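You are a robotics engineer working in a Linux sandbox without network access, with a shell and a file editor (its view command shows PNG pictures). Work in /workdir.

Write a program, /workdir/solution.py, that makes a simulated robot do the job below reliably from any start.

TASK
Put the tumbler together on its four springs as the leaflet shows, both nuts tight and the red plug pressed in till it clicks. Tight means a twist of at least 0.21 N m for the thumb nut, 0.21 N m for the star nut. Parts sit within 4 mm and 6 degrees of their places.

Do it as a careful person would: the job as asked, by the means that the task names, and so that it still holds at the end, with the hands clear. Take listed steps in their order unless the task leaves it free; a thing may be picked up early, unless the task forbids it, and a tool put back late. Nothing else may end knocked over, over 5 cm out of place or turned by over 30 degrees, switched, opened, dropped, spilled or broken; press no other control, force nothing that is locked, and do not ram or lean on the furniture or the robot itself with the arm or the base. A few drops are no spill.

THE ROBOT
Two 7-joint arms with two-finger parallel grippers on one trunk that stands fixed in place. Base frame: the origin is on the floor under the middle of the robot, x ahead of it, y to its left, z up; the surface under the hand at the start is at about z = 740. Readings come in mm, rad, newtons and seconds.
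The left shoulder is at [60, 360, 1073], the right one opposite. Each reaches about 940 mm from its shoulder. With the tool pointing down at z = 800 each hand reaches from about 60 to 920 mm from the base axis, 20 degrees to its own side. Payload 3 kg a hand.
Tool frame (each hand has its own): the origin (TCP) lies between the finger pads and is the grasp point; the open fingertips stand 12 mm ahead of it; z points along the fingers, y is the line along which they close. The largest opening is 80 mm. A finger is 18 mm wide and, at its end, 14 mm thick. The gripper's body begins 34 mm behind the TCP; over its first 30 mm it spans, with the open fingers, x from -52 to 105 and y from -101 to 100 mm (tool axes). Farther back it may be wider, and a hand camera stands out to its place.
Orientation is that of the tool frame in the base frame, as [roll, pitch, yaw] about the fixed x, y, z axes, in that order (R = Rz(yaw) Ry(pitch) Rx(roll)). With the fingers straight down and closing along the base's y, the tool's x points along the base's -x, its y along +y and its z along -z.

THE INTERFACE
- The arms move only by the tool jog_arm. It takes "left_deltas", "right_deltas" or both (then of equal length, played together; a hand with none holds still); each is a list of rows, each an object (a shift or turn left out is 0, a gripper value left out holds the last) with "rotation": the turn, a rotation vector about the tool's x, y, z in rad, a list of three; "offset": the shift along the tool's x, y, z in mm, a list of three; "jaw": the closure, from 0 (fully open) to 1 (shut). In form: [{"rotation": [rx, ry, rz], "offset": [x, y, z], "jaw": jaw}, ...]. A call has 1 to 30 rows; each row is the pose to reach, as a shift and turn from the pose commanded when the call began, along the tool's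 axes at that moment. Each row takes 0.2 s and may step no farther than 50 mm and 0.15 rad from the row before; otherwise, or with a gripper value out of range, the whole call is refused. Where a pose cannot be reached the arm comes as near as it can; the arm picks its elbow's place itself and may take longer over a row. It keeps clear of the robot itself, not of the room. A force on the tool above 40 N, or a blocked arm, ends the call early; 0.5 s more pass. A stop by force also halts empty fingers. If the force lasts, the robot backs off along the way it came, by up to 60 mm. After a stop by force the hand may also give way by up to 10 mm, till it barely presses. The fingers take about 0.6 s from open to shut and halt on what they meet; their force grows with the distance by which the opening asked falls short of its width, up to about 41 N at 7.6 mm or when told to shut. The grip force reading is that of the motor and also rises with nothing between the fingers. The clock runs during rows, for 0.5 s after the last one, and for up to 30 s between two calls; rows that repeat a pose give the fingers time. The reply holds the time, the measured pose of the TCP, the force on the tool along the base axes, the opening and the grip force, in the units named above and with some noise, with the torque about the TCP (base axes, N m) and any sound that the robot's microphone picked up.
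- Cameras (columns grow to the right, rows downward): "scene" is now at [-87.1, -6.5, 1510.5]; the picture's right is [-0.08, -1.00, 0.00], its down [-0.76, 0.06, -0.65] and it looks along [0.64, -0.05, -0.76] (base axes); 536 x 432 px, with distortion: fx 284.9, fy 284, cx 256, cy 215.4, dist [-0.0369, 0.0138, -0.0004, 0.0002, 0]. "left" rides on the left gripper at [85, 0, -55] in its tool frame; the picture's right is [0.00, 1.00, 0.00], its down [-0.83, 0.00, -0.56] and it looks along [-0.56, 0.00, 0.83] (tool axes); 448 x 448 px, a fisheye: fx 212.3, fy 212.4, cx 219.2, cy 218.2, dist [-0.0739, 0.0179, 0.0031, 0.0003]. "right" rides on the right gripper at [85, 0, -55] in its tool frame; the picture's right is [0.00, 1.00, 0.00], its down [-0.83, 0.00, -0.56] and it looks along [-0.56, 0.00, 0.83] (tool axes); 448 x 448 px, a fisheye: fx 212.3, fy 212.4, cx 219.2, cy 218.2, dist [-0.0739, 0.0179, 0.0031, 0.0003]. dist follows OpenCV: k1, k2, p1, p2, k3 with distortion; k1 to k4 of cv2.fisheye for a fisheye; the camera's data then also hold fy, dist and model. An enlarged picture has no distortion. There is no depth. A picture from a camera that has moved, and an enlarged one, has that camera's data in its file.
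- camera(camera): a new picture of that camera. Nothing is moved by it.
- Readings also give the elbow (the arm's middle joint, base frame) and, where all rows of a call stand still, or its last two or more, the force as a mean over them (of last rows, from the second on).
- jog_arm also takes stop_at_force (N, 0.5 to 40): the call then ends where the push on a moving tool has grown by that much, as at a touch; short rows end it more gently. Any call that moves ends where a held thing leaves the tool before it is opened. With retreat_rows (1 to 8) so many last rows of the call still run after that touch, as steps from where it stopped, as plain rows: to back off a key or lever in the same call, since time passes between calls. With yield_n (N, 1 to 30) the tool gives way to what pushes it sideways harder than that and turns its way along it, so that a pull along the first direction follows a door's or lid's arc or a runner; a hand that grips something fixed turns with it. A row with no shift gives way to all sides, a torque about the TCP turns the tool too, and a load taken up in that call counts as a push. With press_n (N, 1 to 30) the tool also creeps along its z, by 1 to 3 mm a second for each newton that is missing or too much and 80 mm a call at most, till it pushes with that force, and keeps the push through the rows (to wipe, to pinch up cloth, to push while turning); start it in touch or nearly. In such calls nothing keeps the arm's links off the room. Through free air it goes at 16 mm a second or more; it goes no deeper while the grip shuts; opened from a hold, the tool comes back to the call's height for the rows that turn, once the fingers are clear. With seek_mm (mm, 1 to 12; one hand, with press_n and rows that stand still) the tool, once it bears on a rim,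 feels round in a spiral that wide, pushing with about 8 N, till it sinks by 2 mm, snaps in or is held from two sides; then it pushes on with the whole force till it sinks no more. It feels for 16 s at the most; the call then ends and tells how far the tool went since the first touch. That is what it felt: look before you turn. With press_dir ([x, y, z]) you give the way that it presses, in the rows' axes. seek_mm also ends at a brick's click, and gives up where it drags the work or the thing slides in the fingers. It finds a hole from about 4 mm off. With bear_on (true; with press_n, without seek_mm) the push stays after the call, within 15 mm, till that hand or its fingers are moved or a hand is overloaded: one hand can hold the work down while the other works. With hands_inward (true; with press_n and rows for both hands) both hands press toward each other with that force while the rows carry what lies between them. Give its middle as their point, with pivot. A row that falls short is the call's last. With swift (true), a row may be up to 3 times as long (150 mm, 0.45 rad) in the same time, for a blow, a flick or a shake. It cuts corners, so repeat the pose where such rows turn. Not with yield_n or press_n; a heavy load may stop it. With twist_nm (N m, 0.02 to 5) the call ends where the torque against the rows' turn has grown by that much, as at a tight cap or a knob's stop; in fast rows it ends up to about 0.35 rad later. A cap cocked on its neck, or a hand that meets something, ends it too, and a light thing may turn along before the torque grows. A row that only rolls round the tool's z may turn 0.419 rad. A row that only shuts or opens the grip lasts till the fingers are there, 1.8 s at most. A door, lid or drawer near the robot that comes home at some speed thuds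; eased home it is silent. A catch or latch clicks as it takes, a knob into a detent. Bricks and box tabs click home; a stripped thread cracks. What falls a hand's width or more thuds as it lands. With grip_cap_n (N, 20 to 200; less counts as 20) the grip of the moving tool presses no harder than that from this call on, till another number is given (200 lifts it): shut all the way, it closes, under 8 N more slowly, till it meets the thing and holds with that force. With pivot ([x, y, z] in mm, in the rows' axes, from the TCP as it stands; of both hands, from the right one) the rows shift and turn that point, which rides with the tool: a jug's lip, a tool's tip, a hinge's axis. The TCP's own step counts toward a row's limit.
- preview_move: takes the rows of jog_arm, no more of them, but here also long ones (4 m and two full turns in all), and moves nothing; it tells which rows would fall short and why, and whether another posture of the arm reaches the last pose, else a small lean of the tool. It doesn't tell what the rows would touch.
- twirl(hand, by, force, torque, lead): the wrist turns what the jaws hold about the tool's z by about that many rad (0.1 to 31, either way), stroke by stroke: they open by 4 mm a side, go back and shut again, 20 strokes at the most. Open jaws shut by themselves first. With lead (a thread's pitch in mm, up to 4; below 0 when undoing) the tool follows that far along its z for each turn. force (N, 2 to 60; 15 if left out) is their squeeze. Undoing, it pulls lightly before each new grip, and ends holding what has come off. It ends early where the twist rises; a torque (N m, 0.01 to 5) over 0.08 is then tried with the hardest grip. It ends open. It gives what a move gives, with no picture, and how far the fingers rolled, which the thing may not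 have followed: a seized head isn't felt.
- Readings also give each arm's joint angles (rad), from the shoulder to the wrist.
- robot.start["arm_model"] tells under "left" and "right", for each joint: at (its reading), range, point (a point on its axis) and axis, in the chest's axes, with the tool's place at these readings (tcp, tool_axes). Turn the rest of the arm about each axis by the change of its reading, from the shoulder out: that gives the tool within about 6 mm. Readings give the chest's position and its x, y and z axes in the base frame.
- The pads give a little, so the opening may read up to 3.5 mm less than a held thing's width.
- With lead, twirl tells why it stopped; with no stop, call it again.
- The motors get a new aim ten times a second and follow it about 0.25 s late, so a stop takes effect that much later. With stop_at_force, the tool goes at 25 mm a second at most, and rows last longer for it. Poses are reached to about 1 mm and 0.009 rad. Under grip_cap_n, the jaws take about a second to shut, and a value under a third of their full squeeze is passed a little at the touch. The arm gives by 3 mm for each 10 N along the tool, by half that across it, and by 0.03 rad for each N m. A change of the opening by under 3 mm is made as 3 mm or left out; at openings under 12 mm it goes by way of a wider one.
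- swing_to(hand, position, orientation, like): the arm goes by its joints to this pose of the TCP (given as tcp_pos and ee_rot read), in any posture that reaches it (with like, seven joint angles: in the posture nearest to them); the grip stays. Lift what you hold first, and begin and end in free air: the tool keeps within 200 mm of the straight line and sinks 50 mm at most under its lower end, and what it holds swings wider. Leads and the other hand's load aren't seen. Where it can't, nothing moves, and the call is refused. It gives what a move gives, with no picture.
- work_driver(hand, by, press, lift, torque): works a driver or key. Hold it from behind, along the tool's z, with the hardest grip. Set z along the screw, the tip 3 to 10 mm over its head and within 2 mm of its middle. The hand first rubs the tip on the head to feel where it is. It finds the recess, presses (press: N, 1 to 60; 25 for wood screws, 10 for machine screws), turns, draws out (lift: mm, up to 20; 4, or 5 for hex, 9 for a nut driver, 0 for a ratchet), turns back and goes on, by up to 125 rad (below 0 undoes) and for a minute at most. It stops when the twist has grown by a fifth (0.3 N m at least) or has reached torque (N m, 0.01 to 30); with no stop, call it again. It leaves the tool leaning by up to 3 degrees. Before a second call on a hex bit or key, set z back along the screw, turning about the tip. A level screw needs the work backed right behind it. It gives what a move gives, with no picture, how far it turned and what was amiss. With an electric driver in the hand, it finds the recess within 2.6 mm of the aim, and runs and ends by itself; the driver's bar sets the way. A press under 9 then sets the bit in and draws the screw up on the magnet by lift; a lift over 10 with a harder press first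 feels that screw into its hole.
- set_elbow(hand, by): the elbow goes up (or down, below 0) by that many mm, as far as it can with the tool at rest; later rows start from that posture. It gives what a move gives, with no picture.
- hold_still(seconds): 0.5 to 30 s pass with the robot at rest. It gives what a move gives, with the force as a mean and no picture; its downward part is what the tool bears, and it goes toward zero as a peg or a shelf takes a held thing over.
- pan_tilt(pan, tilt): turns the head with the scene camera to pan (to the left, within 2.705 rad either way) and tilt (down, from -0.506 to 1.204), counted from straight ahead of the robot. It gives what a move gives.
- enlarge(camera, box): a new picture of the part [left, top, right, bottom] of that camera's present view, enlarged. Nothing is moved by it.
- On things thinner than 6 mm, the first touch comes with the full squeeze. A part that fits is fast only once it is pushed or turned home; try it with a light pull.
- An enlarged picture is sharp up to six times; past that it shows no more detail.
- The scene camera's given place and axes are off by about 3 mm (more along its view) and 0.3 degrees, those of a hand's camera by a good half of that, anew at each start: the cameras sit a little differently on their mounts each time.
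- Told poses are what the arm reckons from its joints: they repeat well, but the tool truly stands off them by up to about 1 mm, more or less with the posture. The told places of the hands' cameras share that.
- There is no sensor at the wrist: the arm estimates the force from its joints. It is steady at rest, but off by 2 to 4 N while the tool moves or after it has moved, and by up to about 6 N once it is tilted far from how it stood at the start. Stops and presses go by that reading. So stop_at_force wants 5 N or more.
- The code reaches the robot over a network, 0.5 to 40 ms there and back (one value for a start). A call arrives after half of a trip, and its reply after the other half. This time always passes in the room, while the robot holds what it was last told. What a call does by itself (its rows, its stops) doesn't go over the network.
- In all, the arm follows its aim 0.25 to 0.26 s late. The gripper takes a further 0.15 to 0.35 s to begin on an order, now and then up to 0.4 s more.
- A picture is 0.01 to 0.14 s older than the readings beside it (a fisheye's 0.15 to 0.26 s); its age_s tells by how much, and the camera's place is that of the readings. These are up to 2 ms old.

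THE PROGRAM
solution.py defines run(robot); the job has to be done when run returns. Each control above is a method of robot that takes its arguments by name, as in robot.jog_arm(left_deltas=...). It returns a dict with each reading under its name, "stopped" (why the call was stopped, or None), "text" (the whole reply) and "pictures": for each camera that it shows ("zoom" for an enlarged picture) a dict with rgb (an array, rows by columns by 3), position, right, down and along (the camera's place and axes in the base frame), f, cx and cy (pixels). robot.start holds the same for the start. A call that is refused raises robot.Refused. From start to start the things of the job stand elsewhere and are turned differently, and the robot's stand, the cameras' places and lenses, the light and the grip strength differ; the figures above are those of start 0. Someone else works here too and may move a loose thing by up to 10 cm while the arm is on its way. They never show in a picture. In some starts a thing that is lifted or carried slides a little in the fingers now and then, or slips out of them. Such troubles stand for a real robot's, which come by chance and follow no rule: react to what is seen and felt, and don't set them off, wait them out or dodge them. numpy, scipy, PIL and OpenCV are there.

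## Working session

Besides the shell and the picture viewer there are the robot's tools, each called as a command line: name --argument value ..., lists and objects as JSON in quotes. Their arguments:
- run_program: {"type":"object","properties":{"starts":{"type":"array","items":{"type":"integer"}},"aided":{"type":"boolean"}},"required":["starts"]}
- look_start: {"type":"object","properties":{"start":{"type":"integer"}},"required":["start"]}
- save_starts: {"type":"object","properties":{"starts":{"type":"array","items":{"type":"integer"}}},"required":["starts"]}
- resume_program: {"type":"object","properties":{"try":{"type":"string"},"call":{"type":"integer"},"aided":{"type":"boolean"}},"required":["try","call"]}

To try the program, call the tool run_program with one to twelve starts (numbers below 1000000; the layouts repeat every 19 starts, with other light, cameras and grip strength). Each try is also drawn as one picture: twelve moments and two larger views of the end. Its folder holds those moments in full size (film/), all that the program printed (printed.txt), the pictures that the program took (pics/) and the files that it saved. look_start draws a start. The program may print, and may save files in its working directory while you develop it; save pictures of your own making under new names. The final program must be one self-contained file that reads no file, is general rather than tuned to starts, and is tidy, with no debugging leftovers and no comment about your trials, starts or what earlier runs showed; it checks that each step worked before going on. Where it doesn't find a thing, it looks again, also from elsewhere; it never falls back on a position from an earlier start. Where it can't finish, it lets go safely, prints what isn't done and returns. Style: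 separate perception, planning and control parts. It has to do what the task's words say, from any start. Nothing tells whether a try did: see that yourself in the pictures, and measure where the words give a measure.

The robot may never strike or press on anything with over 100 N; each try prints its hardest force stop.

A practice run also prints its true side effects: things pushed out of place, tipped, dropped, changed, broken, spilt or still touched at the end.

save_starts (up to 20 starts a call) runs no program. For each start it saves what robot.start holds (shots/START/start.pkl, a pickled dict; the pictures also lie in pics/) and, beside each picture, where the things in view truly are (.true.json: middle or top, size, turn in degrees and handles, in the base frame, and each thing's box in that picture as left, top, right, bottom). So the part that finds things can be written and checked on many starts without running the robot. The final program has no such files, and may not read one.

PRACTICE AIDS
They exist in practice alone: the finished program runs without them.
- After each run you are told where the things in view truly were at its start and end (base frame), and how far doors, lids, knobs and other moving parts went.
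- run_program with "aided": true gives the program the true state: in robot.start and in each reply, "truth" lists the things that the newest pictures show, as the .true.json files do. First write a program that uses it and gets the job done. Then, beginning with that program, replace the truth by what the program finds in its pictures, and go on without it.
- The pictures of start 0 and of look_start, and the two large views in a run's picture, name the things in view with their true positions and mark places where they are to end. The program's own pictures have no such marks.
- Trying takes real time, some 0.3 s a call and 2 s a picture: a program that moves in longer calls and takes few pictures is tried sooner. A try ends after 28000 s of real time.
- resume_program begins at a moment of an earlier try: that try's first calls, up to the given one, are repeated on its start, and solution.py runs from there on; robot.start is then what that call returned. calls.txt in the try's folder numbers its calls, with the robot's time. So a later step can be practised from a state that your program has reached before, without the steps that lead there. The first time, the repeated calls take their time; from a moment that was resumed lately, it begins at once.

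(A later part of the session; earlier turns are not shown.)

```bash
cd /workdir; cat src/b_perception.py; cat dev/debug.py; cat dev/build.py; cat dev/ed.py
```

```text
# ---------------------------------------------------------------------------------------------
# Perception
# ---------------------------------------------------------------------------------------------

CELL = 2.0
GRID = np.stack(np.meshgrid(np.arange(220, 1060, CELL), np.arange(-660, 660, CELL), indexing="ij"), -1)
LOW, TALLEST = 35.0, 270.0
TINT_SPREAD = np.array([0.25, 0.45, 0.8])
WORST_MISMATCH = 2.2


def cells_of(points):
    index = np.round((points[..., :2] - GRID[0, 0]) / CELL).astype(int)
    return tuple(np.clip(index[..., k], 0, GRID.shape[k] - 1) for k in (0, 1))


def distances_from(centre):
    return np.hypot(GRID[..., 0] - centre[0], GRID[..., 1] - centre[1])


def sample(image, pixels, order=1):
    return ndimage.map_coordinates(image, [pixels[..., 1], pixels[..., 0]], order=order)


@dataclass
class Mount:
    """Where a camera sits in its hand's frame. The rows of axes are right, down and along."""
    origin: np.ndarray
    axes: np.ndarray

    def adjusted(self, change):
        return Mount(self.origin + change[:3], self.axes @ Rotation.from_rotvec(change[3:]).as_matrix().T)


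class View:
    """A picture, with the pose of the hand whose camera took it."""

    def __init__(self, picture, hand, mount):
        self.picture, self.hand, self.mount = picture, hand, mount
        self.origin = place(hand, mount.origin)
        self.axes = mount.axes @ axes_of(hand).T
        self._gradients = {}
        self._tints = None

    def project(self, points):
        lens = self.picture
        x, y, z = np.moveaxis((np.asarray(points, float) - self.origin) @ self.axes.T, -1, 0)
        if lens.get("model") == "fisheye":
            off_axis = np.hypot(x, y) + 1e-9
            angle = np.arctan2(off_axis, z)
            gain = angle * np.polyval([*lens["dist"][::-1], 1], angle ** 2) / off_axis
        else:
            gain = 1 / np.maximum(z, 1e-3)
        return np.stack([lens["f"] * gain * x + lens["cx"], lens.get("fy", lens["f"]) * gain * y + lens["cy"]], -1)

    def scale(self, point):
        """Pixels per mm at this point."""
        return float(np.linalg.norm(self.project(point + self.axes[0]) - self.project(point)))

    def slant(self, point):
        """The angle between the vertical and the line of sight to this point."""
        return float(np.arctan2(apart(self.origin, point), self.origin[2] - point[2]))

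    @property
    def tints(self):
        """Log red/green, green/blue and green: a change of light only shifts these."""
        if self._tints is None:
            logs = np.log(cv2.GaussianBlur(self.picture["rgb"].astype(np.float32), (0, 0), 0.7) + 4)
            self._tints = np.dstack([logs[..., 0] - logs[..., 1], logs[..., 1] - logs[..., 2], logs[..., 1]])
        return self._tints

    def tints_at(self, points):
        """The tints of those of the points that lie in the picture."""
        pixels = np.round(self.project(points)).astype(int).reshape(-1, 2)
        pixels = pixels[((pixels >= 0) & (pixels < self.tints.shape[1::-1])).all(1)]
        return self.tints[pixels[:, 1], pixels[:, 0]]

    def support(self, points, tangents, blur):
        """How plainly, from 0 to 1, the picture has an edge along the tangent at each point."""
        blur = round(max(blur, 0.8), 1)
        if blur not in self._gradients:
            image = self.picture["rgb"].astype(np.float32)
            image = cv2.GaussianBlur(image / image.mean(), (0, 0), blur) * 1.25 * blur
            gx, gy = cv2.Sobel(image, -1, 1, 0, ksize=1), cv2.Sobel(image, -1, 0, 1, ksize=1)
            self._gradients[blur] = (gx * gx - gy * gy).mean(2), 2 * (gx * gy).mean(2)
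        pixels = self.project(points)
        tx, ty = np.moveaxis(self.project(points + 0.01 * tangents) - pixels, -1, 0)
        straight, diagonal = (sample(image, pixels) for image in self._gradients[blur])
        energy = (straight * (ty * ty - tx * tx) - 2 * diagonal * tx * ty) / (tx * tx + ty * ty + 1e-18)
        contrast = np.sqrt(np.maximum(energy, 0))
        return contrast / (contrast + 0.12)


def trace(edges, pose, eye):
    """The points and tangents of a part's edges at this pose, as they show from the eye."""
    axes = axes_of(pose)
    traced = [edge((eye - pose[:3]) @ axes) for edge in edges]
    points, tangents = (np.vstack(arrays) @ axes.T for arrays in zip(*traced))
    return points + pose[:3], tangents


def best_on_grid(views, edges, centre, offsets, blur):
    """The pose, among the centre plus all combinations of offsets, that the views support best."""
    shifts = np.array(list(itertools.product(*offsets[:3])))
    best = centre, -1.0
    for turn in itertools.product(*offsets[3:]):
        pose = centre + np.r_[0, 0, 0, turn]
        scores = np.zeros(len(shifts))
        for view in views:
            points, tangents = trace(edges, pose, view.origin)
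            scores += view.support(points + shifts[:, None], tangents, blur * view.scale(centre[:3])).mean(1)
        if scores.max() / len(views) > best[1]:
            best = pose + np.r_[shifts[scores.argmax()], 0, 0, 0], float(scores.max() / len(views))
    return best


def fit(views, edges, guess, span, coarse=0.8, fine=0.25):
    """Searches within span of the guess for the pose at which the edges show. Gives pose and score.

    coarse and fine are the blur, in mm, of the first search and of the last refinement.
    """
    lever = np.linalg.norm(trace(edges, pose_at(), np.full(3, 200.0))[0], axis=1).mean()
    unit = np.r_[np.ones(3), np.full(3, 1 / lever)]
    counts = np.ceil(span / (1.2 * coarse * unit)).astype(int)
    pose, score = best_on_grid(views, edges, guess,
                               [np.linspace(-s, s, 2 * n + 1) for s, n in zip(span, counts)], coarse)
    for blur, step in ((coarse, coarse / 2), (2 * fine, fine), (fine, fine / 2), (fine, fine / 6)):
        offsets = [np.array([0, -step, step]) * u if s else [0.0] for s, u in zip(span, unit)]
        for _ in range(8):
            previous = pose
            pose, score = best_on_grid(views, edges, pose, offsets, min(blur, coarse))
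            if np.allclose(pose, previous) or (np.abs(pose - guess) > 1.2 * span + 1e-9).any():
                break
    return pose, score


def locate(views, part, guess, reach, coarse=0.8):
    """Finds an upright part at the guess's height. A part that is not round may have any turn."""
    if part.radius > 40:
        guess = fit(views, part.edges[:1], guess, pose_at(reach, reach), max(coarse, reach / 15))[0]
        reach = 3.0
    return fit(views, part.edges, guess, pose_at(reach, reach, yaw=part.period / 2), coarse)


def judge_stance(views, part, guess):
    """Tells how a small part lies: the stance that explains the most edges, with its pose and score."""
    def evidence(choice):
        model, pose, _ = choice
        supports = [view.support(*trace(model.edges, pose, view.origin), 0.3 * view.scale(pose[:3])) for view in views]
        return np.sum(np.concatenate(supports) - 0.2) * (1.0 if model.tilt else 1.15)

    def candidate(model):
        rough = fit(views, model.edges, guess, pose_at(12, 12, yaw=model.period / 2), 1.2, 0.6)[0]
        return model, *fit(views, model.edges, rough, pose_at(6, 6, yaw=min(model.period, 0.15)), 0.5, 0.3)

    return max(map(candidate, STANCES[part]), key=evidence)


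def circle(centre, radius, count=32):
    return ring(radius, 0, count=count)(None)[0] + centre[:3]


def tint_error(view, part, pose, table_tint):
    """How far the colour at this pose is from the part's; up to about 1 for the part itself."""
    seen = view.tints_at(circle(raised(pose, part.face[1]), part.face[0]))
    if len(seen) < 8:
        return np.inf
    return float(np.linalg.norm((np.median(seen, 0) - table_tint - part.tint) / TINT_SPREAD))


def table_tint(view, table):
    """The table's colour: the commonest one in front of the robot."""
    spots = GRID[60:280:3, 180:480:3].reshape(-1, 2)
    seen = view.tints_at(np.c_[spots, np.full(len(spots), table)])
    tint = np.median(seen, 0)
    return np.median(seen[np.abs(seen - tint)[:, :2].max(1) < 0.15], 0)


def bare_table(view, tint):
    """The pixels that show nothing but the table."""
    hue = tint[:2] / np.linalg.norm(tint[:2])
    strength = view.tints[..., :2] @ hue / np.linalg.norm(tint[:2])
    stray = view.tints[..., :2] @ [hue[1], -hue[0]]
    shade = view.tints[..., 2] - tint[2]
    mask = (strength > 0.55) & (strength < 1.6) & (np.abs(stray) < 0.11) & (shade > -1.1) & (shade < 0.4)
    labels, _ = ndimage.label(ndimage.binary_erosion(mask, np.ones((3, 3))))
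    return (np.bincount(labels.ravel()) > 600)[labels] & (labels > 0)


def carve(views, tints, table):
    """The height above the table up to which each cell may be taken: no view sees the table through it."""
    masks = [bare_table(view, tint).astype(np.uint8) for view, tint in zip(views, tints)]
    heights = np.zeros(GRID.shape[:2], np.float32)
    taken = np.ones(GRID.shape[:2], bool)
    for z in np.arange(5, TALLEST, 10):
        points = np.c_[GRID[taken], np.full(taken.sum(), table + z)]
        taken[taken] = ~np.any([sample(mask, view.project(points), 0) for view, mask in zip(views, masks)], 0)
        heights[taken] = z + 10
    return trimmed(heights)


def trimmed(heights):
    """Carving leaves a peak over every wide thing. Those in front are taken down; a leaflet behind leans back."""
    rows, beyond = np.arange(len(heights))[:, None], 2 * len(heights)
    before = CELL * (rows - np.maximum.accumulate(np.where(heights > 0, -beyond, rows), 0))
    behind = CELL * (np.minimum.accumulate(np.where(heights > 0, beyond, rows)[::-1], 0)[::-1] - rows)
    wide, in_front = before + behind > 170, GRID[..., 0] + behind < 780
    peak = 1.5 * CELL * ndimage.distance_transform_edt(heights > 0)
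    slope = np.minimum(1.95 * before, TALLEST)
    return np.select([ndimage.maximum_filter(wide & in_front, 9), wide & (before < 150), wide],
                     [np.minimum(heights, LOW), slope, heights],
                     np.clip(heights - peak, np.minimum(heights, LOW), None)).astype(np.float32)


def footprints(heights):
    """The middle and the radius of every round spot that stands on the table."""
    inside = ndimage.distance_transform_edt(ndimage.binary_fill_holes(heights > 0) & ~wide_gaps(heights)) * CELL
    smooth = ndimage.gaussian_filter(inside, 1.0)
    peaks = (smooth == ndimage.maximum_filter(smooth, 11)) & (inside > 3.5) & (inside < 95)
    return list(zip(GRID[peaks], inside[peaks]))


def wide_gaps(heights):
    labels, _ = ndimage.label(heights == 0)
    return (np.bincount(labels.ravel()) > 150)[labels] & (labels > 0)


def mismatch(views, tints, part, pose, radius, upset):
    """How badly a footprint of this radius suits the part, and the part's pose there.

    An upset part may lie in any way, and is then known by its colour alone.
    """
    size_error = abs(radius - part.radius) / (4 + 0.12 * part.radius)
    if size_error > 2.5:
        return np.inf, pose
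    steepest = sorted(zip(views, tints), key=lambda sight: sight[0].slant(pose))[:3]

    def colour_error(model, at):
        return np.median([tint_error(view, model, at, tint) for view, tint in steepest])

    choices = [(0.7 + 1.6 * colour_error(model, pose), pose) for model in STANCES.get(part, [])[1:] if upset]
    if colour_error(part, pose) < 2.5:
        pose, score = locate([view for view, _ in steepest], part, pose, 4 + 0.1 * part.radius, coarse=1.5)
        choices.append((colour_error(part, pose) + 0.3 * size_error + 4 * (0.6 - score), pose))
    return min(choices, key=lambda choice: choice[0], default=(np.inf, pose))


@dataclass
class Hints:
    """What earlier looks and mishaps tell about where the parts are."""
    fixtures: np.ndarray = field(default_factory=lambda: np.zeros(GRID.shape[:2], bool))   # cells with other things
    barred: np.ndarray = field(default_factory=lambda: np.zeros(GRID.shape[:2], bool))     # cells not to search
    doubted: list = field(default_factory=list)     # things that did not stand a closer look
    upset: set = field(default_factory=set)         # parts that may have fallen over


def share_out(views, tints, spots, wanted, hints):
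    """Shares the footprints out among the wanted (part, height of its foot); None where none suits.

    Fixtures and doubted things are taken only for want of better ones.
    """
    spots = [(centre, radius) for centre, radius in spots if not hints.barred[cells_of(centre)]]
    if not spots:
        return [None] * len(wanted)
    old = [hints.fixtures[cells_of(centre)] for centre, _ in spots]
    suits = {(part, z): [mismatch(views, tints, part, pose_at(*centre, z), radius, part in hints.upset and not known)
                         for (centre, radius), known in zip(spots, old)] for part, z in set(wanted)}
    costs = np.array([[min(cost, WORST_MISMATCH) for cost, _ in suits[kind]] for kind in wanted])
    for unlikely in [np.tile(old, (len(wanted), 1))] + [
            np.outer([part is thing.part.kind for part, _ in wanted], [apart(thing.pose, at) < 15 for at, _ in spots])
            for thing in hints.doubted]:
        costs[unlikely] += 0.7 * (WORST_MISMATCH - costs[unlikely])
    found = [None] * len(wanted)
    for k, spot in zip(*optimize.linear_sum_assignment(costs)):
        if costs[k, spot] < WORST_MISMATCH:
            found[k] = Thing(wanted[k][0], suits[wanted[k]][spot][1])
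    return found


def identify(views, tints, heights, wanted, hints):
    """Finds the wanted parts. One that touches another thing has a footprint only once that thing's is taken away."""
    found = share_out(views, tints, footprints(heights), wanted, hints)
    rest, missing = np.where(hints.fixtures, 0, heights), []
    for k, thing in enumerate(found):
        if thing is None or hints.fixtures[cells_of(thing.pose)]:
            missing.append(k)
        else:
            rest[distances_from(thing.pose) < thing.part.radius + 2 * CELL] = 0
    if missing and hints.upset:
        for k, thing in zip(missing, share_out(views, tints, footprints(rest), [wanted[k] for k in missing], hints)):
            found[k] = thing or found[k]
    return found


def erase(heights, thing):
    """Takes a known part's own trace out of the carved heights."""
    distance = distances_from(thing.pose)
    labels, _ = ndimage.label(heights > 0)
    own = np.isin(labels, labels[distance < thing.part.radius]) & (labels > 0)
    alone = own.any() and distance[own].max() < thing.part.radius + 35
    heights[own if alone else distance < thing.part.radius + 8] = 0


def filler_side(views, tints, base):
    """The base's yaw, counted toward the side on which the lid's filler hole belongs.

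    The pegs leave four choices, and the label on the wall tells them apart.
    """
    yellowness = []
    for yaw in base[5] + np.arange(4) * np.pi / 2:
        seen = []
        for view, tint in zip(views, tints):
            for angle in yaw + LABEL_TURN + np.linspace(-0.4, 0.4, 9):
                point = np.r_[base[:2] + BASE.radius * heading(angle), base[2] + LABEL_Z]
                sight = (view.origin - point) / np.linalg.norm(view.origin - point)
                if sight[:2] @ heading(angle) > 0.15:
                    seen += [colour[1] - tint[1] for colour in view.tints_at(point)]
        yellowness.append(np.percentile(seen, 75) if seen else 0.1)
    return nearest_angle(base[5] + np.argmin(yellowness) * np.pi / 2, 0.0)


def sight_pegs(view, base):
    """Each peg that the view shows, as its place on the base, its pixel and the pixels per mm there."""
    near = fit([view], BASE.edges[1:], base, pose_at(8, 8, yaw=0.06))[0]
    near = fit([view], BASE.edges[1:], near, pose_at(2, 2, 4, yaw=0.01))[0]
    pegs = [fit([view], PEG.edges, compose(near, pose_at(*at)), pose_at(0.8, 0.8), 0.5) for at in PEGS]
    return [(at, view.project(raised(peg, PEG_TOP)[:3]), view.scale(peg[:3]))
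            for at, (peg, score) in zip(PEGS, pegs) if score > 0.3]


def calibrate(views, base):
    """The camera's true mount and the base's pose, from views of the pegs at several turns of the hand.

    The pegs in one view share the arm's error, which is larger than that of each sighting.
    """
    sightings = [(view, pegs) for view in views for pegs in [sight_pegs(view, base)] if len(pegs) > 1]
    if len(sightings) < 0.7 * len(views):
        return None

    def solved(change):
        return views[0].mount.adjusted(change[:6]), base + pose_at(*change[6:8], yaw=change[8])

    def errors(change):
        (mount, pose), weighted = solved(change), [change[:3] / 1.8, change[3:6] / 0.003]
        for view, pegs in sightings:
            view = View(view.picture, view.hand, mount)
            misses = np.array([(view.project(place(pose, [*at, PEG_TOP])) - pixel) / scale
                               for at, pixel, scale in pegs])
            weighted += [misses.mean(0) / 0.5, np.ravel(misses - misses.mean(0)) / 0.15]
        return np.concatenate(weighted)

    best = optimize.least_squares(errors, np.zeros(9), loss="soft_l1", f_scale=2, x_scale="jac")
    return solved(best.x) if best.cost < len(best.fun) else None


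# ======================= development only =======================
import pickle, sys, time, traceback
np.set_printoptions(precision=2, suppress=True, linewidth=220)
STOP_AFTER = 99
NAMES = {'tumbler base': 'base', 'coil spring': 'spring', 'shaker plate': 'plate', 'tumbler bowl': 'bowl', 'tumbler lid': 'lid', 'filler plug': 'plug'}
class Dbg:
    n = 0; truth = []; recs = []; log = None; t0 = time.time(); tiles = []; job = None; last = None; surveys = []; stances = []; moves = []
def L(*a):
    print(f'#{Dbg.n}', *a, file=Dbg.log, flush=True)
def caller(skip=('fit', 'locate', 'fit_', 'call', 'jog', 'follow', 'move', 'go', 'travel', 'rest', 'w', '<listcomp>', 'locate_')):
    f = sys._getframe(2); out = []
    while f and len(out) < 3:
        if f.f_code.co_name not in skip: out.append(f.f_code.co_name)
        f = f.f_back
    return out
class Proxy:
    def __init__(s, robot): s.robot = robot; s.start = robot.start; s.Refused = robot.Refused
    def __getattr__(s, name):
        def call(**k):
            r = getattr(s.robot, name)(**k); Dbg.n += 1
            if 'truth' in r and name in ('camera', 'enlarge'):
                Dbg.truth = [dict(t, name=NAMES.get(t['name'], t['name'])) for t in r['truth'] if 'centre' in t]
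            if name in ('jog_arm', 'twirl', 'swing_to', 'set_elbow'):
                h = k.get('hand') or ('left' if 'left_deltas' in k else 'right'); Dbg.last = r
                keys = ('clock', 'left_', 'right_', 'chest', 'head', 'left joints', 'right joints', 'stops so far')
                ex = ' | '.join(l for l in r['text'].split('\n') if l and not l.startswith(keys)).replace("the force on the tool changed by as much as was asked; the commanded pose now lies on the row's line, as far along as the tool got", "TOUCH")
                L('  .', '<'.join(caller()), h[0], f"t={r['clock']:.0f}", r[h + '_tcp_pos'], np.array(r[h + '_ee_rot']), 'q', np.array(r[h + '_joint angles'])[[0, 1, 2, 6]], 'F', r[h + '_force'], 'sw', round(swivel_of(h, Dbg.job.arms[h].pose if False else np.r_[r[h + '_tcp_pos'], Rotation.from_matrix(Rotation.from_euler('xyz', r[h + '_ee_rot']).as_matrix() @ TOOL_AXES).as_euler('xyz')], np.array(r[h + '_elbow'])), 2), 'Tz', r[h + '_torque'][2], 'gap', r[h + '_finger_gap'], ex)
                Dbg.moves.append((Dbg.n, h, r[h + '_tcp_pos'], r[h + '_ee_rot'], r[h + '_joint angles'], r[h + '_elbow']))
                if 'left the tool' in ex: L('SLIP', '<'.join(caller()), r[h + '_tcp_pos'])
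                if 'out of reach' in ex or 'short' in ex: L('SHORT', ex[:200])
            return r
        return call
def ename(edges):
    for k, v in globals().items():
        if isinstance(v, Part) and any(e in v.edges for e in edges): return k
        if k == 'STANCES':
            for L_ in v.values():
                for m in L_:
                    if edges is m.edges: return f'{m.name[:5]}@{np.degrees(m.tilt):.0f}'
        if k.endswith(('_EDGES', '_UNDERSIDE')) and any(e in v for e in edges): return k
def overlay(view, edges, pose, text, size=300):
    im = view.picture['rgb']; k = size / im.shape[0]
    im = cv2.resize(im, None, fx=k, fy=k, interpolation=cv2.INTER_AREA).copy()
    for u in (view.project(trace(edges, pose, view.origin)[0]) + .5) * k - .5:
        if abs(u).max() < 1e4: cv2.circle(im, (int(u[0] * 8), int(u[1] * 8)), 5, (0, 255, 0), -1, cv2.LINE_AA, 3)
    cv2.putText(im, text, (2, 12), 0, .42, (255, 255, 0), 1, cv2.LINE_AA)
    return im[:size, :size]
_fit = fit
def fit(views, edges, guess, span, *a, **k):
    pose, score = _fit(views, edges, guess, span, *a, **k)
    v = views[0]; c = caller()
    if v.picture.get('model') != 'fisheye' and c[0] != 'calibrate' and 'candidate' not in c:
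        n = ename(edges); part = globals().get(n); tr = ''
        if isinstance(part, Part):
            w = pose if v.hand.any() else compose(next(a for a in Dbg.job.arms.values() if a.load).pose, pose)
            T = [t for t in Dbg.truth if t['name'] == part.name]
            if T:
                t = min(T, key=lambda t: apart(t['centre'], w)); mid = place(w, [0, 0, part.height / 2])
                tr = f"err {mid - t['centre']} yaw {np.degrees(w[5]):.0f}/{t['yaw']:.0f} tilt {t['tilt']}"
                if not v.hand.any(): tr += f" inhand {place(invert(next(a for a in Dbg.job.arms.values() if a.load).pose), t['centre'])}"
        L('FIT', n, '<'.join(c), pose, 'd', pose - guess, f's={score:.2f}', tr)
        Dbg.recs.append(dict(n=Dbg.n, name=n, by=c, pic=v.picture, hand=v.hand, mount=(v.mount.origin, v.mount.axes), guess=np.array(guess), span=span, pose=pose.copy(), score=score, truth=Dbg.truth, held=[(a.pose, a.load.pose.copy(), a.gap) for a in Dbg.job.arms.values() if a.load]))
        tile = overlay(v, edges, pose, f'{Dbg.n} {n} {c[0]} {score:.2f}')
        if Dbg.tiles and Dbg.tiles[-1][0] == Dbg.n: Dbg.tiles.pop()
        Dbg.tiles.append((Dbg.n, tile))
    return pose, score
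_tint = tint_error
def tint_error(view, part, pose, tint):
    e = _tint(view, part, pose, tint)
    if caller()[0] == 'inspect': L('TINT', part.name, f'{e:.2f}')
    return e
_judge = judge_stance
def judge_stance(views, part, guess):
    m, pose, score = _judge(views, part, guess)
    T = [t for t in Dbg.truth if t['name'] == part.name]; t = min(T, key=lambda t: apart(t['centre'], pose)) if T else {}
    L('STANCE', part.name, f'{np.degrees(m.tilt):.0f}', pose, f's={score:.2f}', 'true', t.get('tilt'), t.get('centre'))
    Dbg.stances.append(dict(truth=t, name=part.name, guess=guess, views=[(x.picture, x.hand, x.mount.origin, x.mount.axes) for x in views]))
    for v in views: Dbg.tiles.append((-1, overlay(v, m.edges, pose, f'{Dbg.n} {part.name[:5]}@{np.degrees(m.tilt):.0f} {score:.2f}')))
    return m, pose, score
def wrap(cls, name, after=None):
    f = getattr(cls, name)
    def w(self, *a, **k):
        L('>>', name, *[x.name if isinstance(x, Part) else x.side if isinstance(x, Arm) else (x.part.name, x.pose) if isinstance(x, Thing) else '' for x in a], f'real {time.time() - Dbg.t0:.0f}')
        try: r = f(self, *a, **k)
        except Mishap as m: L('MISHAP', name, m); raise
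        if after: after(self, r, *a)
        return r
    setattr(cls, name, w)
def after_survey(job, r, *a):
    w = job.world; L('base', w.base, ' '.join(f'{t.part.name[:5]}({t.pose[0]:.0f},{t.pose[1]:.0f})' for t in w.loose))
    Dbg.surveys.append(dict(views=[(v.picture, v.hand, v.mount.origin, v.mount.axes) for v in job.survey_views[0]], table=w.table, base=w.base.copy(), clutter=w.clutter, loose=[(t.part.name, t.pose.copy()) for t in w.loose], n=Dbg.n))
class Enough(Exception): pass
def after_fit(job, r):
    L('STATE', ' '.join(f"{t['name']}:{t['centre']}/{t['yaw']:.0f}/{t['tilt']}" for t in Dbg.truth if t['centre'][2] > 775 and apart(t['centre'], job.world.base) < 70))
    if job.world.done >= STOP_AFTER: raise Enough
wrap(Job, 'true_up', after_fit); wrap(Job, 'survey', after_survey); wrap(Job, 'fit_next', after_fit)
wrap(Job, 'calibrate', lambda job, r, arm: L('mount', arm.mount.origin, 'base', job.world.base, 'table', job.world.table))
for _n in ('pick', 'put_aside', 'insert', 'tighten', 'shift', 'hand_over', 'make_room'): wrap(Job, _n)
def after_base(job, r):
    L('BASE', job.world.base, np.degrees(job.world.base[5]), [(t['centre'], t['yaw']) for t in Dbg.truth if t['name'] == 'base'])
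    if STOP_AFTER == 0: raise Enough
wrap(Job, 'measure_base', after_base)
_init = Job.__init__
def _i(self, robot): _init(self, robot); Dbg.job = self
Job.__init__ = _i
_run = run
def run(robot):
    Dbg.log = open('log.txt', 'w'); Dbg.t0 = time.time()
    try: _run(Proxy(robot))
    except Enough: print('enough')
    except Exception: L(traceback.format_exc()); print(traceback.format_exc()[-700:])
    print(f'calls {Dbg.n} real {time.time() - Dbg.t0:.0f} fitted {Dbg.job.world.done}')
    dump()
def dump():
    pickle.dump(dict(recs=Dbg.recs, surveys=Dbg.surveys, stances=Dbg.stances, moves=Dbg.moves), open('dbg.pkl', 'wb'))
    T = [t for _, t in Dbg.tiles]
    for i in range(0, len(T), 24):
        t = T[i:i + 24]; t += [np.zeros_like(t[0])] * (-len(t) % 6)
        cv2.imwrite(f'fits{i // 24}.jpg', np.vstack([np.hstack(t[j:j + 6]) for j in range(0, len(t), 6)])[..., ::-1], [1, 92])
import glob,sys
src=''.join(open(f).read() for f in sorted(glob.glob('/workdir/src/*.py')))
open('/workdir/dev/sol.py','w').write(src)
if len(sys.argv)>1:
    extra='' if sys.argv[1]=='final' else ''.join('\n\n'+open(f'/workdir/dev/{n}.py').read() for n in sys.argv[1:])
    open('/workdir/solution.py','w').write(src.rstrip('\n')+'\n'+extra)
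def sub(f,a,b,n=1):
    f='/workdir/'+f; s=open(f).read(); assert s.count(a)>=1,(f,a); open(f,'w').write(s.replace(a,b) if n==0 else s.replace(a,b,n))
def between(f,a,b,new):
    f='/workdir/'+f; s=open(f).read(); i=s.index(a); j=s.index(b,i); open(f,'w').write(s[:i]+new+s[j:])
```

```bash
cd /workdir; python dev/build.py final; grep -n "MISHAP\|>> " runs/041_start123/log.txt | sed -n 1,80p | cut -c1-220; cat runs/041_start123/printed.txt
```

```text
1:#0 >> survey  real 0
22:#27 >> measure_base real 67
30:#34 >> calibrate right real 83
91:#61 >> calibrate left real 142
156:#92 >> survey real 206
181:#122 >> fit_next real 269
186:#126 >> pick right ('spring', array([ 488.39, -129.79,  740.5 ,    0.  ,    0.  ,    0.  ])) real 306
200:#141 >> insert right    real 339
212:#152 >> fit_next real 358
217:#156 >> pick right ('spring', array([ 708.01, -270.2 ,  740.5 ,    0.  ,    0.  ,    0.  ])) real 381
233:#173 >> insert right    real 407
245:#184 >> fit_next real 427
252:#190 >> pick right ('spring', array([704.96, -19.77, 740.5 ,   0.  ,   0.  ,   0.  ])) real 460
274:#212 MISHAP pick the fingers missed the spring
275:#212 MISHAP fit_next the fingers missed the spring
276:#212 >> survey  real 500
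298:#240 >> fit_next real 563
307:#251 >> pick right ('spring', array([720.74, -75.35, 740.5 ,   0.  ,   0.  ,   0.  ])) real 613
324:#269 >> insert right    real 653
335:#279 >> fit_next real 675
347:#293 >> shift ('spring', array([646.27,   7.59, 740.5 ,   0.  ,   0.  ,   0.  ])) real 718
348:#293 >> pick left ('spring', array([646.27,   7.59, 740.5 ,   0.  ,   0.  ,   0.  ])) real 719
360:#305 >> put_aside left real 742
375:#322 >> pick left ('spring', array([599.  ,  98.02, 740.5 ,   0.  ,   0.  ,  -0.87])) real 783
391:#339 >> insert left    real 817
404:#351 >> fit_next real 839
411:#356 >> pick left ('plate', array([707.26, 104.  , 740.5 ,   0.  ,   0.  ,   0.  ])) real 857
445:#391 >> insert left    real 937
456:#400 >> fit_next real 955
462:#404 >> pick left ('bowl', array([478.9 , 130.38, 740.5 ,   0.  ,   0.  ,   0.  ])) real 973
475:#416 MISHAP fit_next the bowl slipped out of the fingers
476:#416 >> survey  real 994
497:#443 >> fit_next real 1051
505:#449 >> pick left ('bowl', array([482.89, 123.17, 740.5 ,   0.  ,   0.  ,   0.  ])) real 1075
523:#468 >> insert left    real 1109
537:#480 >> fit_next real 1144
545:#487 >> pick right ('clamp washer', array([ 743.98, -214.87,  740.5 ,    0.  ,    0.  ,    0.  ])) real 1170
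559:#502 >> insert right    real 1197
573:#515 >> fit_next real 1221
578:#519 >> pick right ('thumb nut', array([ 615.27, -256.06,  740.5 ,    0.  ,    0.  ,    0.  ])) real 1235
596:#538 >> insert right    real 1266
608:#549 >> tighten right thumb nut  real 1737
628:#568 >> fit_next real 1797
634:#572 >> pick right ('lid', array([ 375.26, -256.64,  740.5 ,    0.  ,    0.  ,   -1.86])) real 1812
648:#587 >> insert right    real 1861
662:#599 >> true_up real 1914
669:#604 >> fit_next real 1922
674:#608 >> pick right ('rubber washer', array([ 555.51, -242.82,  740.5 ,    0.  ,    0.  ,    0.  ])) real 1939
693:#628 >> insert right    real 1985
706:#640 >> fit_next real 2019
712:#645 >> shift ('star nut', array([ 800.44, -422.08,  740.5 ,    0.  ,    0.  ,   -0.1 ])) real 2038
713:#645 >> pick right ('star nut', array([ 800.44, -422.08,  740.5 ,    0.  ,    0.  ,   -0.1 ])) real 2040
729:#661 >> put_aside right real 2075
736:#666 MISHAP put_aside the right hand met something: stopped in row 11 (right hand): the arm was blocked (forearm on something outside); the commanded pose is now the measured one
737:#666 MISHAP shift the right hand met something: stopped in row 11 (right hand): the arm was blocked (forearm on something outside); the commanded pose is now the measured one
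738:#666 MISHAP fit_next the right hand met something: stopped in row 11 (right hand): the arm was blocked (forearm on something outside); the commanded pose is now the measured one
739:#666 >> put_aside right real 2100
744:#670 MISHAP put_aside the right hand met something: stopped in row 1 (right hand): the arm was blocked (forearm on something outside); the commanded pose is now the measured one
745:#670 >> put_aside right real 2111
750:#674 MISHAP put_aside the right hand met something: stopped in row 1 (right hand): the arm was blocked (forearm on something outside); the commanded pose is now the measured one
751:#674 >> put_aside right real 2128
756:#678 MISHAP put_aside the right hand met something: stopped in row 1 (right hand): the arm was blocked (forearm on something outside); the commanded pose is now the measured one
757:#678 >> put_aside right real 2145
762:#682 MISHAP put_aside the right hand met something: stopped in row 1 (right hand): the arm was blocked (forearm on something outside); the commanded pose is now the measured one
763:#682 >> put_aside right real 2161
768:#686 MISHAP put_aside the right hand met something: stopped in row 1 (right hand): the arm was blocked (forearm on something outside); the commanded pose is now the measured one
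769:#686 >> put_aside right real 2174
773:#689 MISHAP put_aside the right hand met something: stopped in row 1 (right hand): the arm was blocked (forearm on something outside); the commanded pose is now the measured one
774:#689 >> put_aside right real 2187
780:#694 MISHAP put_aside the right hand met something: stopped in row 1 (right hand): the arm was blocked (forearm on something outside); the commanded pose is now the measured one
781:#694 >> put_aside right real 2204
787:#699 MISHAP put_aside the right hand met something: stopped in row 1 (right hand): the arm was blocked (forearm on something outside); the commanded pose is now the measured one
While trying to fit the spring: the fingers missed the spring.
While trying to fit the bowl: the bowl slipped out of the fingers.
While trying to fit the star nut: the right hand met something: stopped in row 11 (right hand): the arm was blocked (forearm on something outside); the commanded pose is now the measured one.
While trying to fit the star nut: the right hand met something: stopped in row 1 (right hand): the arm was blocked (forearm on something outside); the commanded pose is now the measured one.
While trying to fit the star nut: the right hand met something: stopped in row 1 (right hand): the arm was blocked (forearm on something outside); the commanded pose is now the measured one.
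While trying to fit the star nut: the right hand met something: stopped in row 1 (right hand): the arm was blocked (forearm on something outside); the commanded pose is now the measured one.
While trying to fit the star nut: the right hand met something: stopped in row 1 (right hand): the arm was blocked (forearm on something outside); the commanded pose is now the measured one.
While trying to fit the star nut: the right hand met something: stopped in row 1 (right hand): the arm was blocked (forearm on something outside); the commanded pose is now the measured one.
While trying to fit the star nut: the right hand met something: stopped in row 1 (right hand): the arm was blocked (forearm on something outside); the commanded pose is now the measured one.
While trying to fit the star nut: the right hand met something: stopped in row 1 (right hand): the arm was blocked (forearm on something outside); the commanded pose is now the measured one.
Stopped: could not fit the star nut. Not fitted: star nut, plug.
The hands could not be cleared: the right hand met something: stopped in row 1 (right hand): the arm was blocked (forearm on something outside); the commanded pose is now the measured one.
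calls 699 real 2222 fitted 10
```

```bash
cd /workdir; cat dev/elbowprobe.py; cat /tmp/swv.py; cat dev/sh.py; ls runs | tail -50
```

```text
def run(robot):
    Dbg.log = open('log.txt', 'w'); Dbg.t0 = time.time()
    job = Job(Proxy(robot)); rng = np.random.default_rng(int(abs(robot.start['left_tcp_pos'][0]) * 100)); out = []
    flat = Relief(740, np.zeros(GRID.shape[:2], np.float32), [])
    side = 'right' if rng.random() < 0.5 else 'left'
    arm = job.arms[side]; o = job.other(arm)
    o.go(at_height(o.aim, 1100)); o.go(pose_at(560, 560 * SIDES[o.side], 1100, yaw=o.aim[5]))
    def sw(): return round(swivel_of(side, arm.pose, arm.read('elbow')), 2)
    k = 0
    while k < 22:
        p = pose_at(rng.uniform(400, 740), rng.uniform(-60, 200) * SIDES[side], 890, 0, rng.choice([0, -0.49, -0.28, 0.42, 0.7, 0.83]), rng.uniform(-4, 4))
        if k == 0: p = pose_at(718, 200 * SIDES[side], 890, 0, -0.49, 1.13 * SIDES[side])
        low = at_height(p, 765)
        if not wrist_allows(side, low) or stretch(side, low) > 690 or stretch(side, at_height(p, 1090)) > 700 or wrist_bend(side, low) < 0: continue
        k += 1
        try:
            arm.go(at_height(arm.aim, 1090)); arm.go(at_height(p, 1090)); a = sw()
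            arm.straighten(740); b = sw(); ok = 'reach' not in arm.readings['text']
            arm.go(at_height(p, 990)); c = sw()
            arm.readings = arm.robot.set_elbow(hand=side, by=200); arm.resume(); d = sw()
            arm.go(p); e = sw()
            arm.readings = arm.robot.set_elbow(hand=side, by=200); arm.resume(); f = sw()
            L('ROW', side, p, 'bend', round(float(wrist_bend(side, low)), 2), 'q', arm.read('joint angles'), 'sw', a, 'swing', ok, b, 'down', c, 'set', d, 'down', e, 'set', f, 'err', extent(arm.pose - p).round(1))
        except Mishap as m: L('ROW', side, p, m)
import sys,glob,pickle,re,numpy as np
sys.path.insert(0,'/workdir/dev')
from sol import *
np.set_printoptions(precision=2,suppress=True,linewidth=200)
def hp(pos,rot): return np.r_[pos,Rotation.from_matrix(Rotation.from_euler('xyz',rot).as_matrix()@TOOL_AXES).as_euler('xyz')]
rows=[]
for d in sorted(glob.glob('/workdir/runs/'+sys.argv[1]+'_*')):
    D=pickle.load(open(d+'/dbg.pkl','rb')); log=open(d+'/log.txt').read().split('\n')
    fitn=[int(l.split()[0][1:]) for l in log if ' FIT ' in l and ' sits<' in l]
    names={int(l.split()[0][1:]):l.split()[2] for l in log if '   . ' in l}
    sitn=sorted({int(l.split()[0][1:]) for l in log if l.endswith(' STATE ') or ' STATE ' in l})
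    prev={}; cache={}
    for n,h,pos,rot,q,el in D['moves']:
        p=hp(pos,rot); sw=swivel_of(h,p,np.array(el))
        S=[s for s in D['surveys'] if s['n']<=n]
        if S:
            S=S[-1]; k=len([x for x in sitn if x<=n]); k=k-(k>9)-(k>12); key=(S['n'],k)
            if key not in cache:
                w=World(S['table']); w.clutter=S['clutter']; w.base=S['base']; w.done=min(k,12); cache[key]=w.relief()
            R=cache[key]
            room=[R.arm_room(h,p[None],m,[sw])[0] for m in (0,8,14,24)]
            if h in prev and prev[h][0][2]-p[2]>40 and apart(prev[h][0],p)<10: rows.append((prev[h][0][2]-p[2],prev[h][1],sw,np.abs(p[3:5]).sum()))
            if room[2]<0 and names.get(n,'').split('<')[0] not in('settle','open','squeeze'): print(d[-3:],n,h[0],names.get(n),p,'sw',round(sw,2),'room',np.array(room))
        prev[h]=(p,sw)
r=np.array(rows); dr=r[:,2]-r[:,1]
for t in (r[:,3]<0.05,r[:,3]>=0.05):
    print(t.sum(),'drift',np.percentile(dr[t],[0,1,10,50,90,99,100]),'per100',np.percentile((dr/r[:,0]*100)[t],[0,1,10,50,90,99,100]),'final',np.percentile(np.abs(r[t,2]),[50,90,99,100]))
import sys,re,glob
d=sorted(glob.glob(f'/workdir/runs/{sys.argv[1]}'))[-1]; a,b=int(sys.argv[2]),int(sys.argv[3])
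for l in open(d+'/log.txt'):
    m=re.match(r'#(\d+) ',l)
    if m and a<=int(m[1])<=b: print(re.sub(r' +',' ',l.rstrip()).replace('<fit_next','').replace('<retry','')[:int(sys.argv[4]) if len(sys.argv)>4 else 260])
037_start75
037_start76
037_start77
037_start78
038_start100
038_start101
038_start102
038_start91
038_start92
038_start93
038_start94
038_start95
038_start96
038_start97
038_start98
038_start99
039_start60
039_start61
039_start62
039_start63
039_start64
039_start66
040_start103
040_start104
040_start105
040_start106
040_start107
040_start108
040_start109
040_start110
040_start111
040_start112
040_start113
040_start114
041_start104
041_start110
041_start113
041_start115
041_start116
041_start117
041_start118
041_start119
041_start120
041_start121
041_start122
041_start123
042_start2
042_start3
042_start60
042_start62
```

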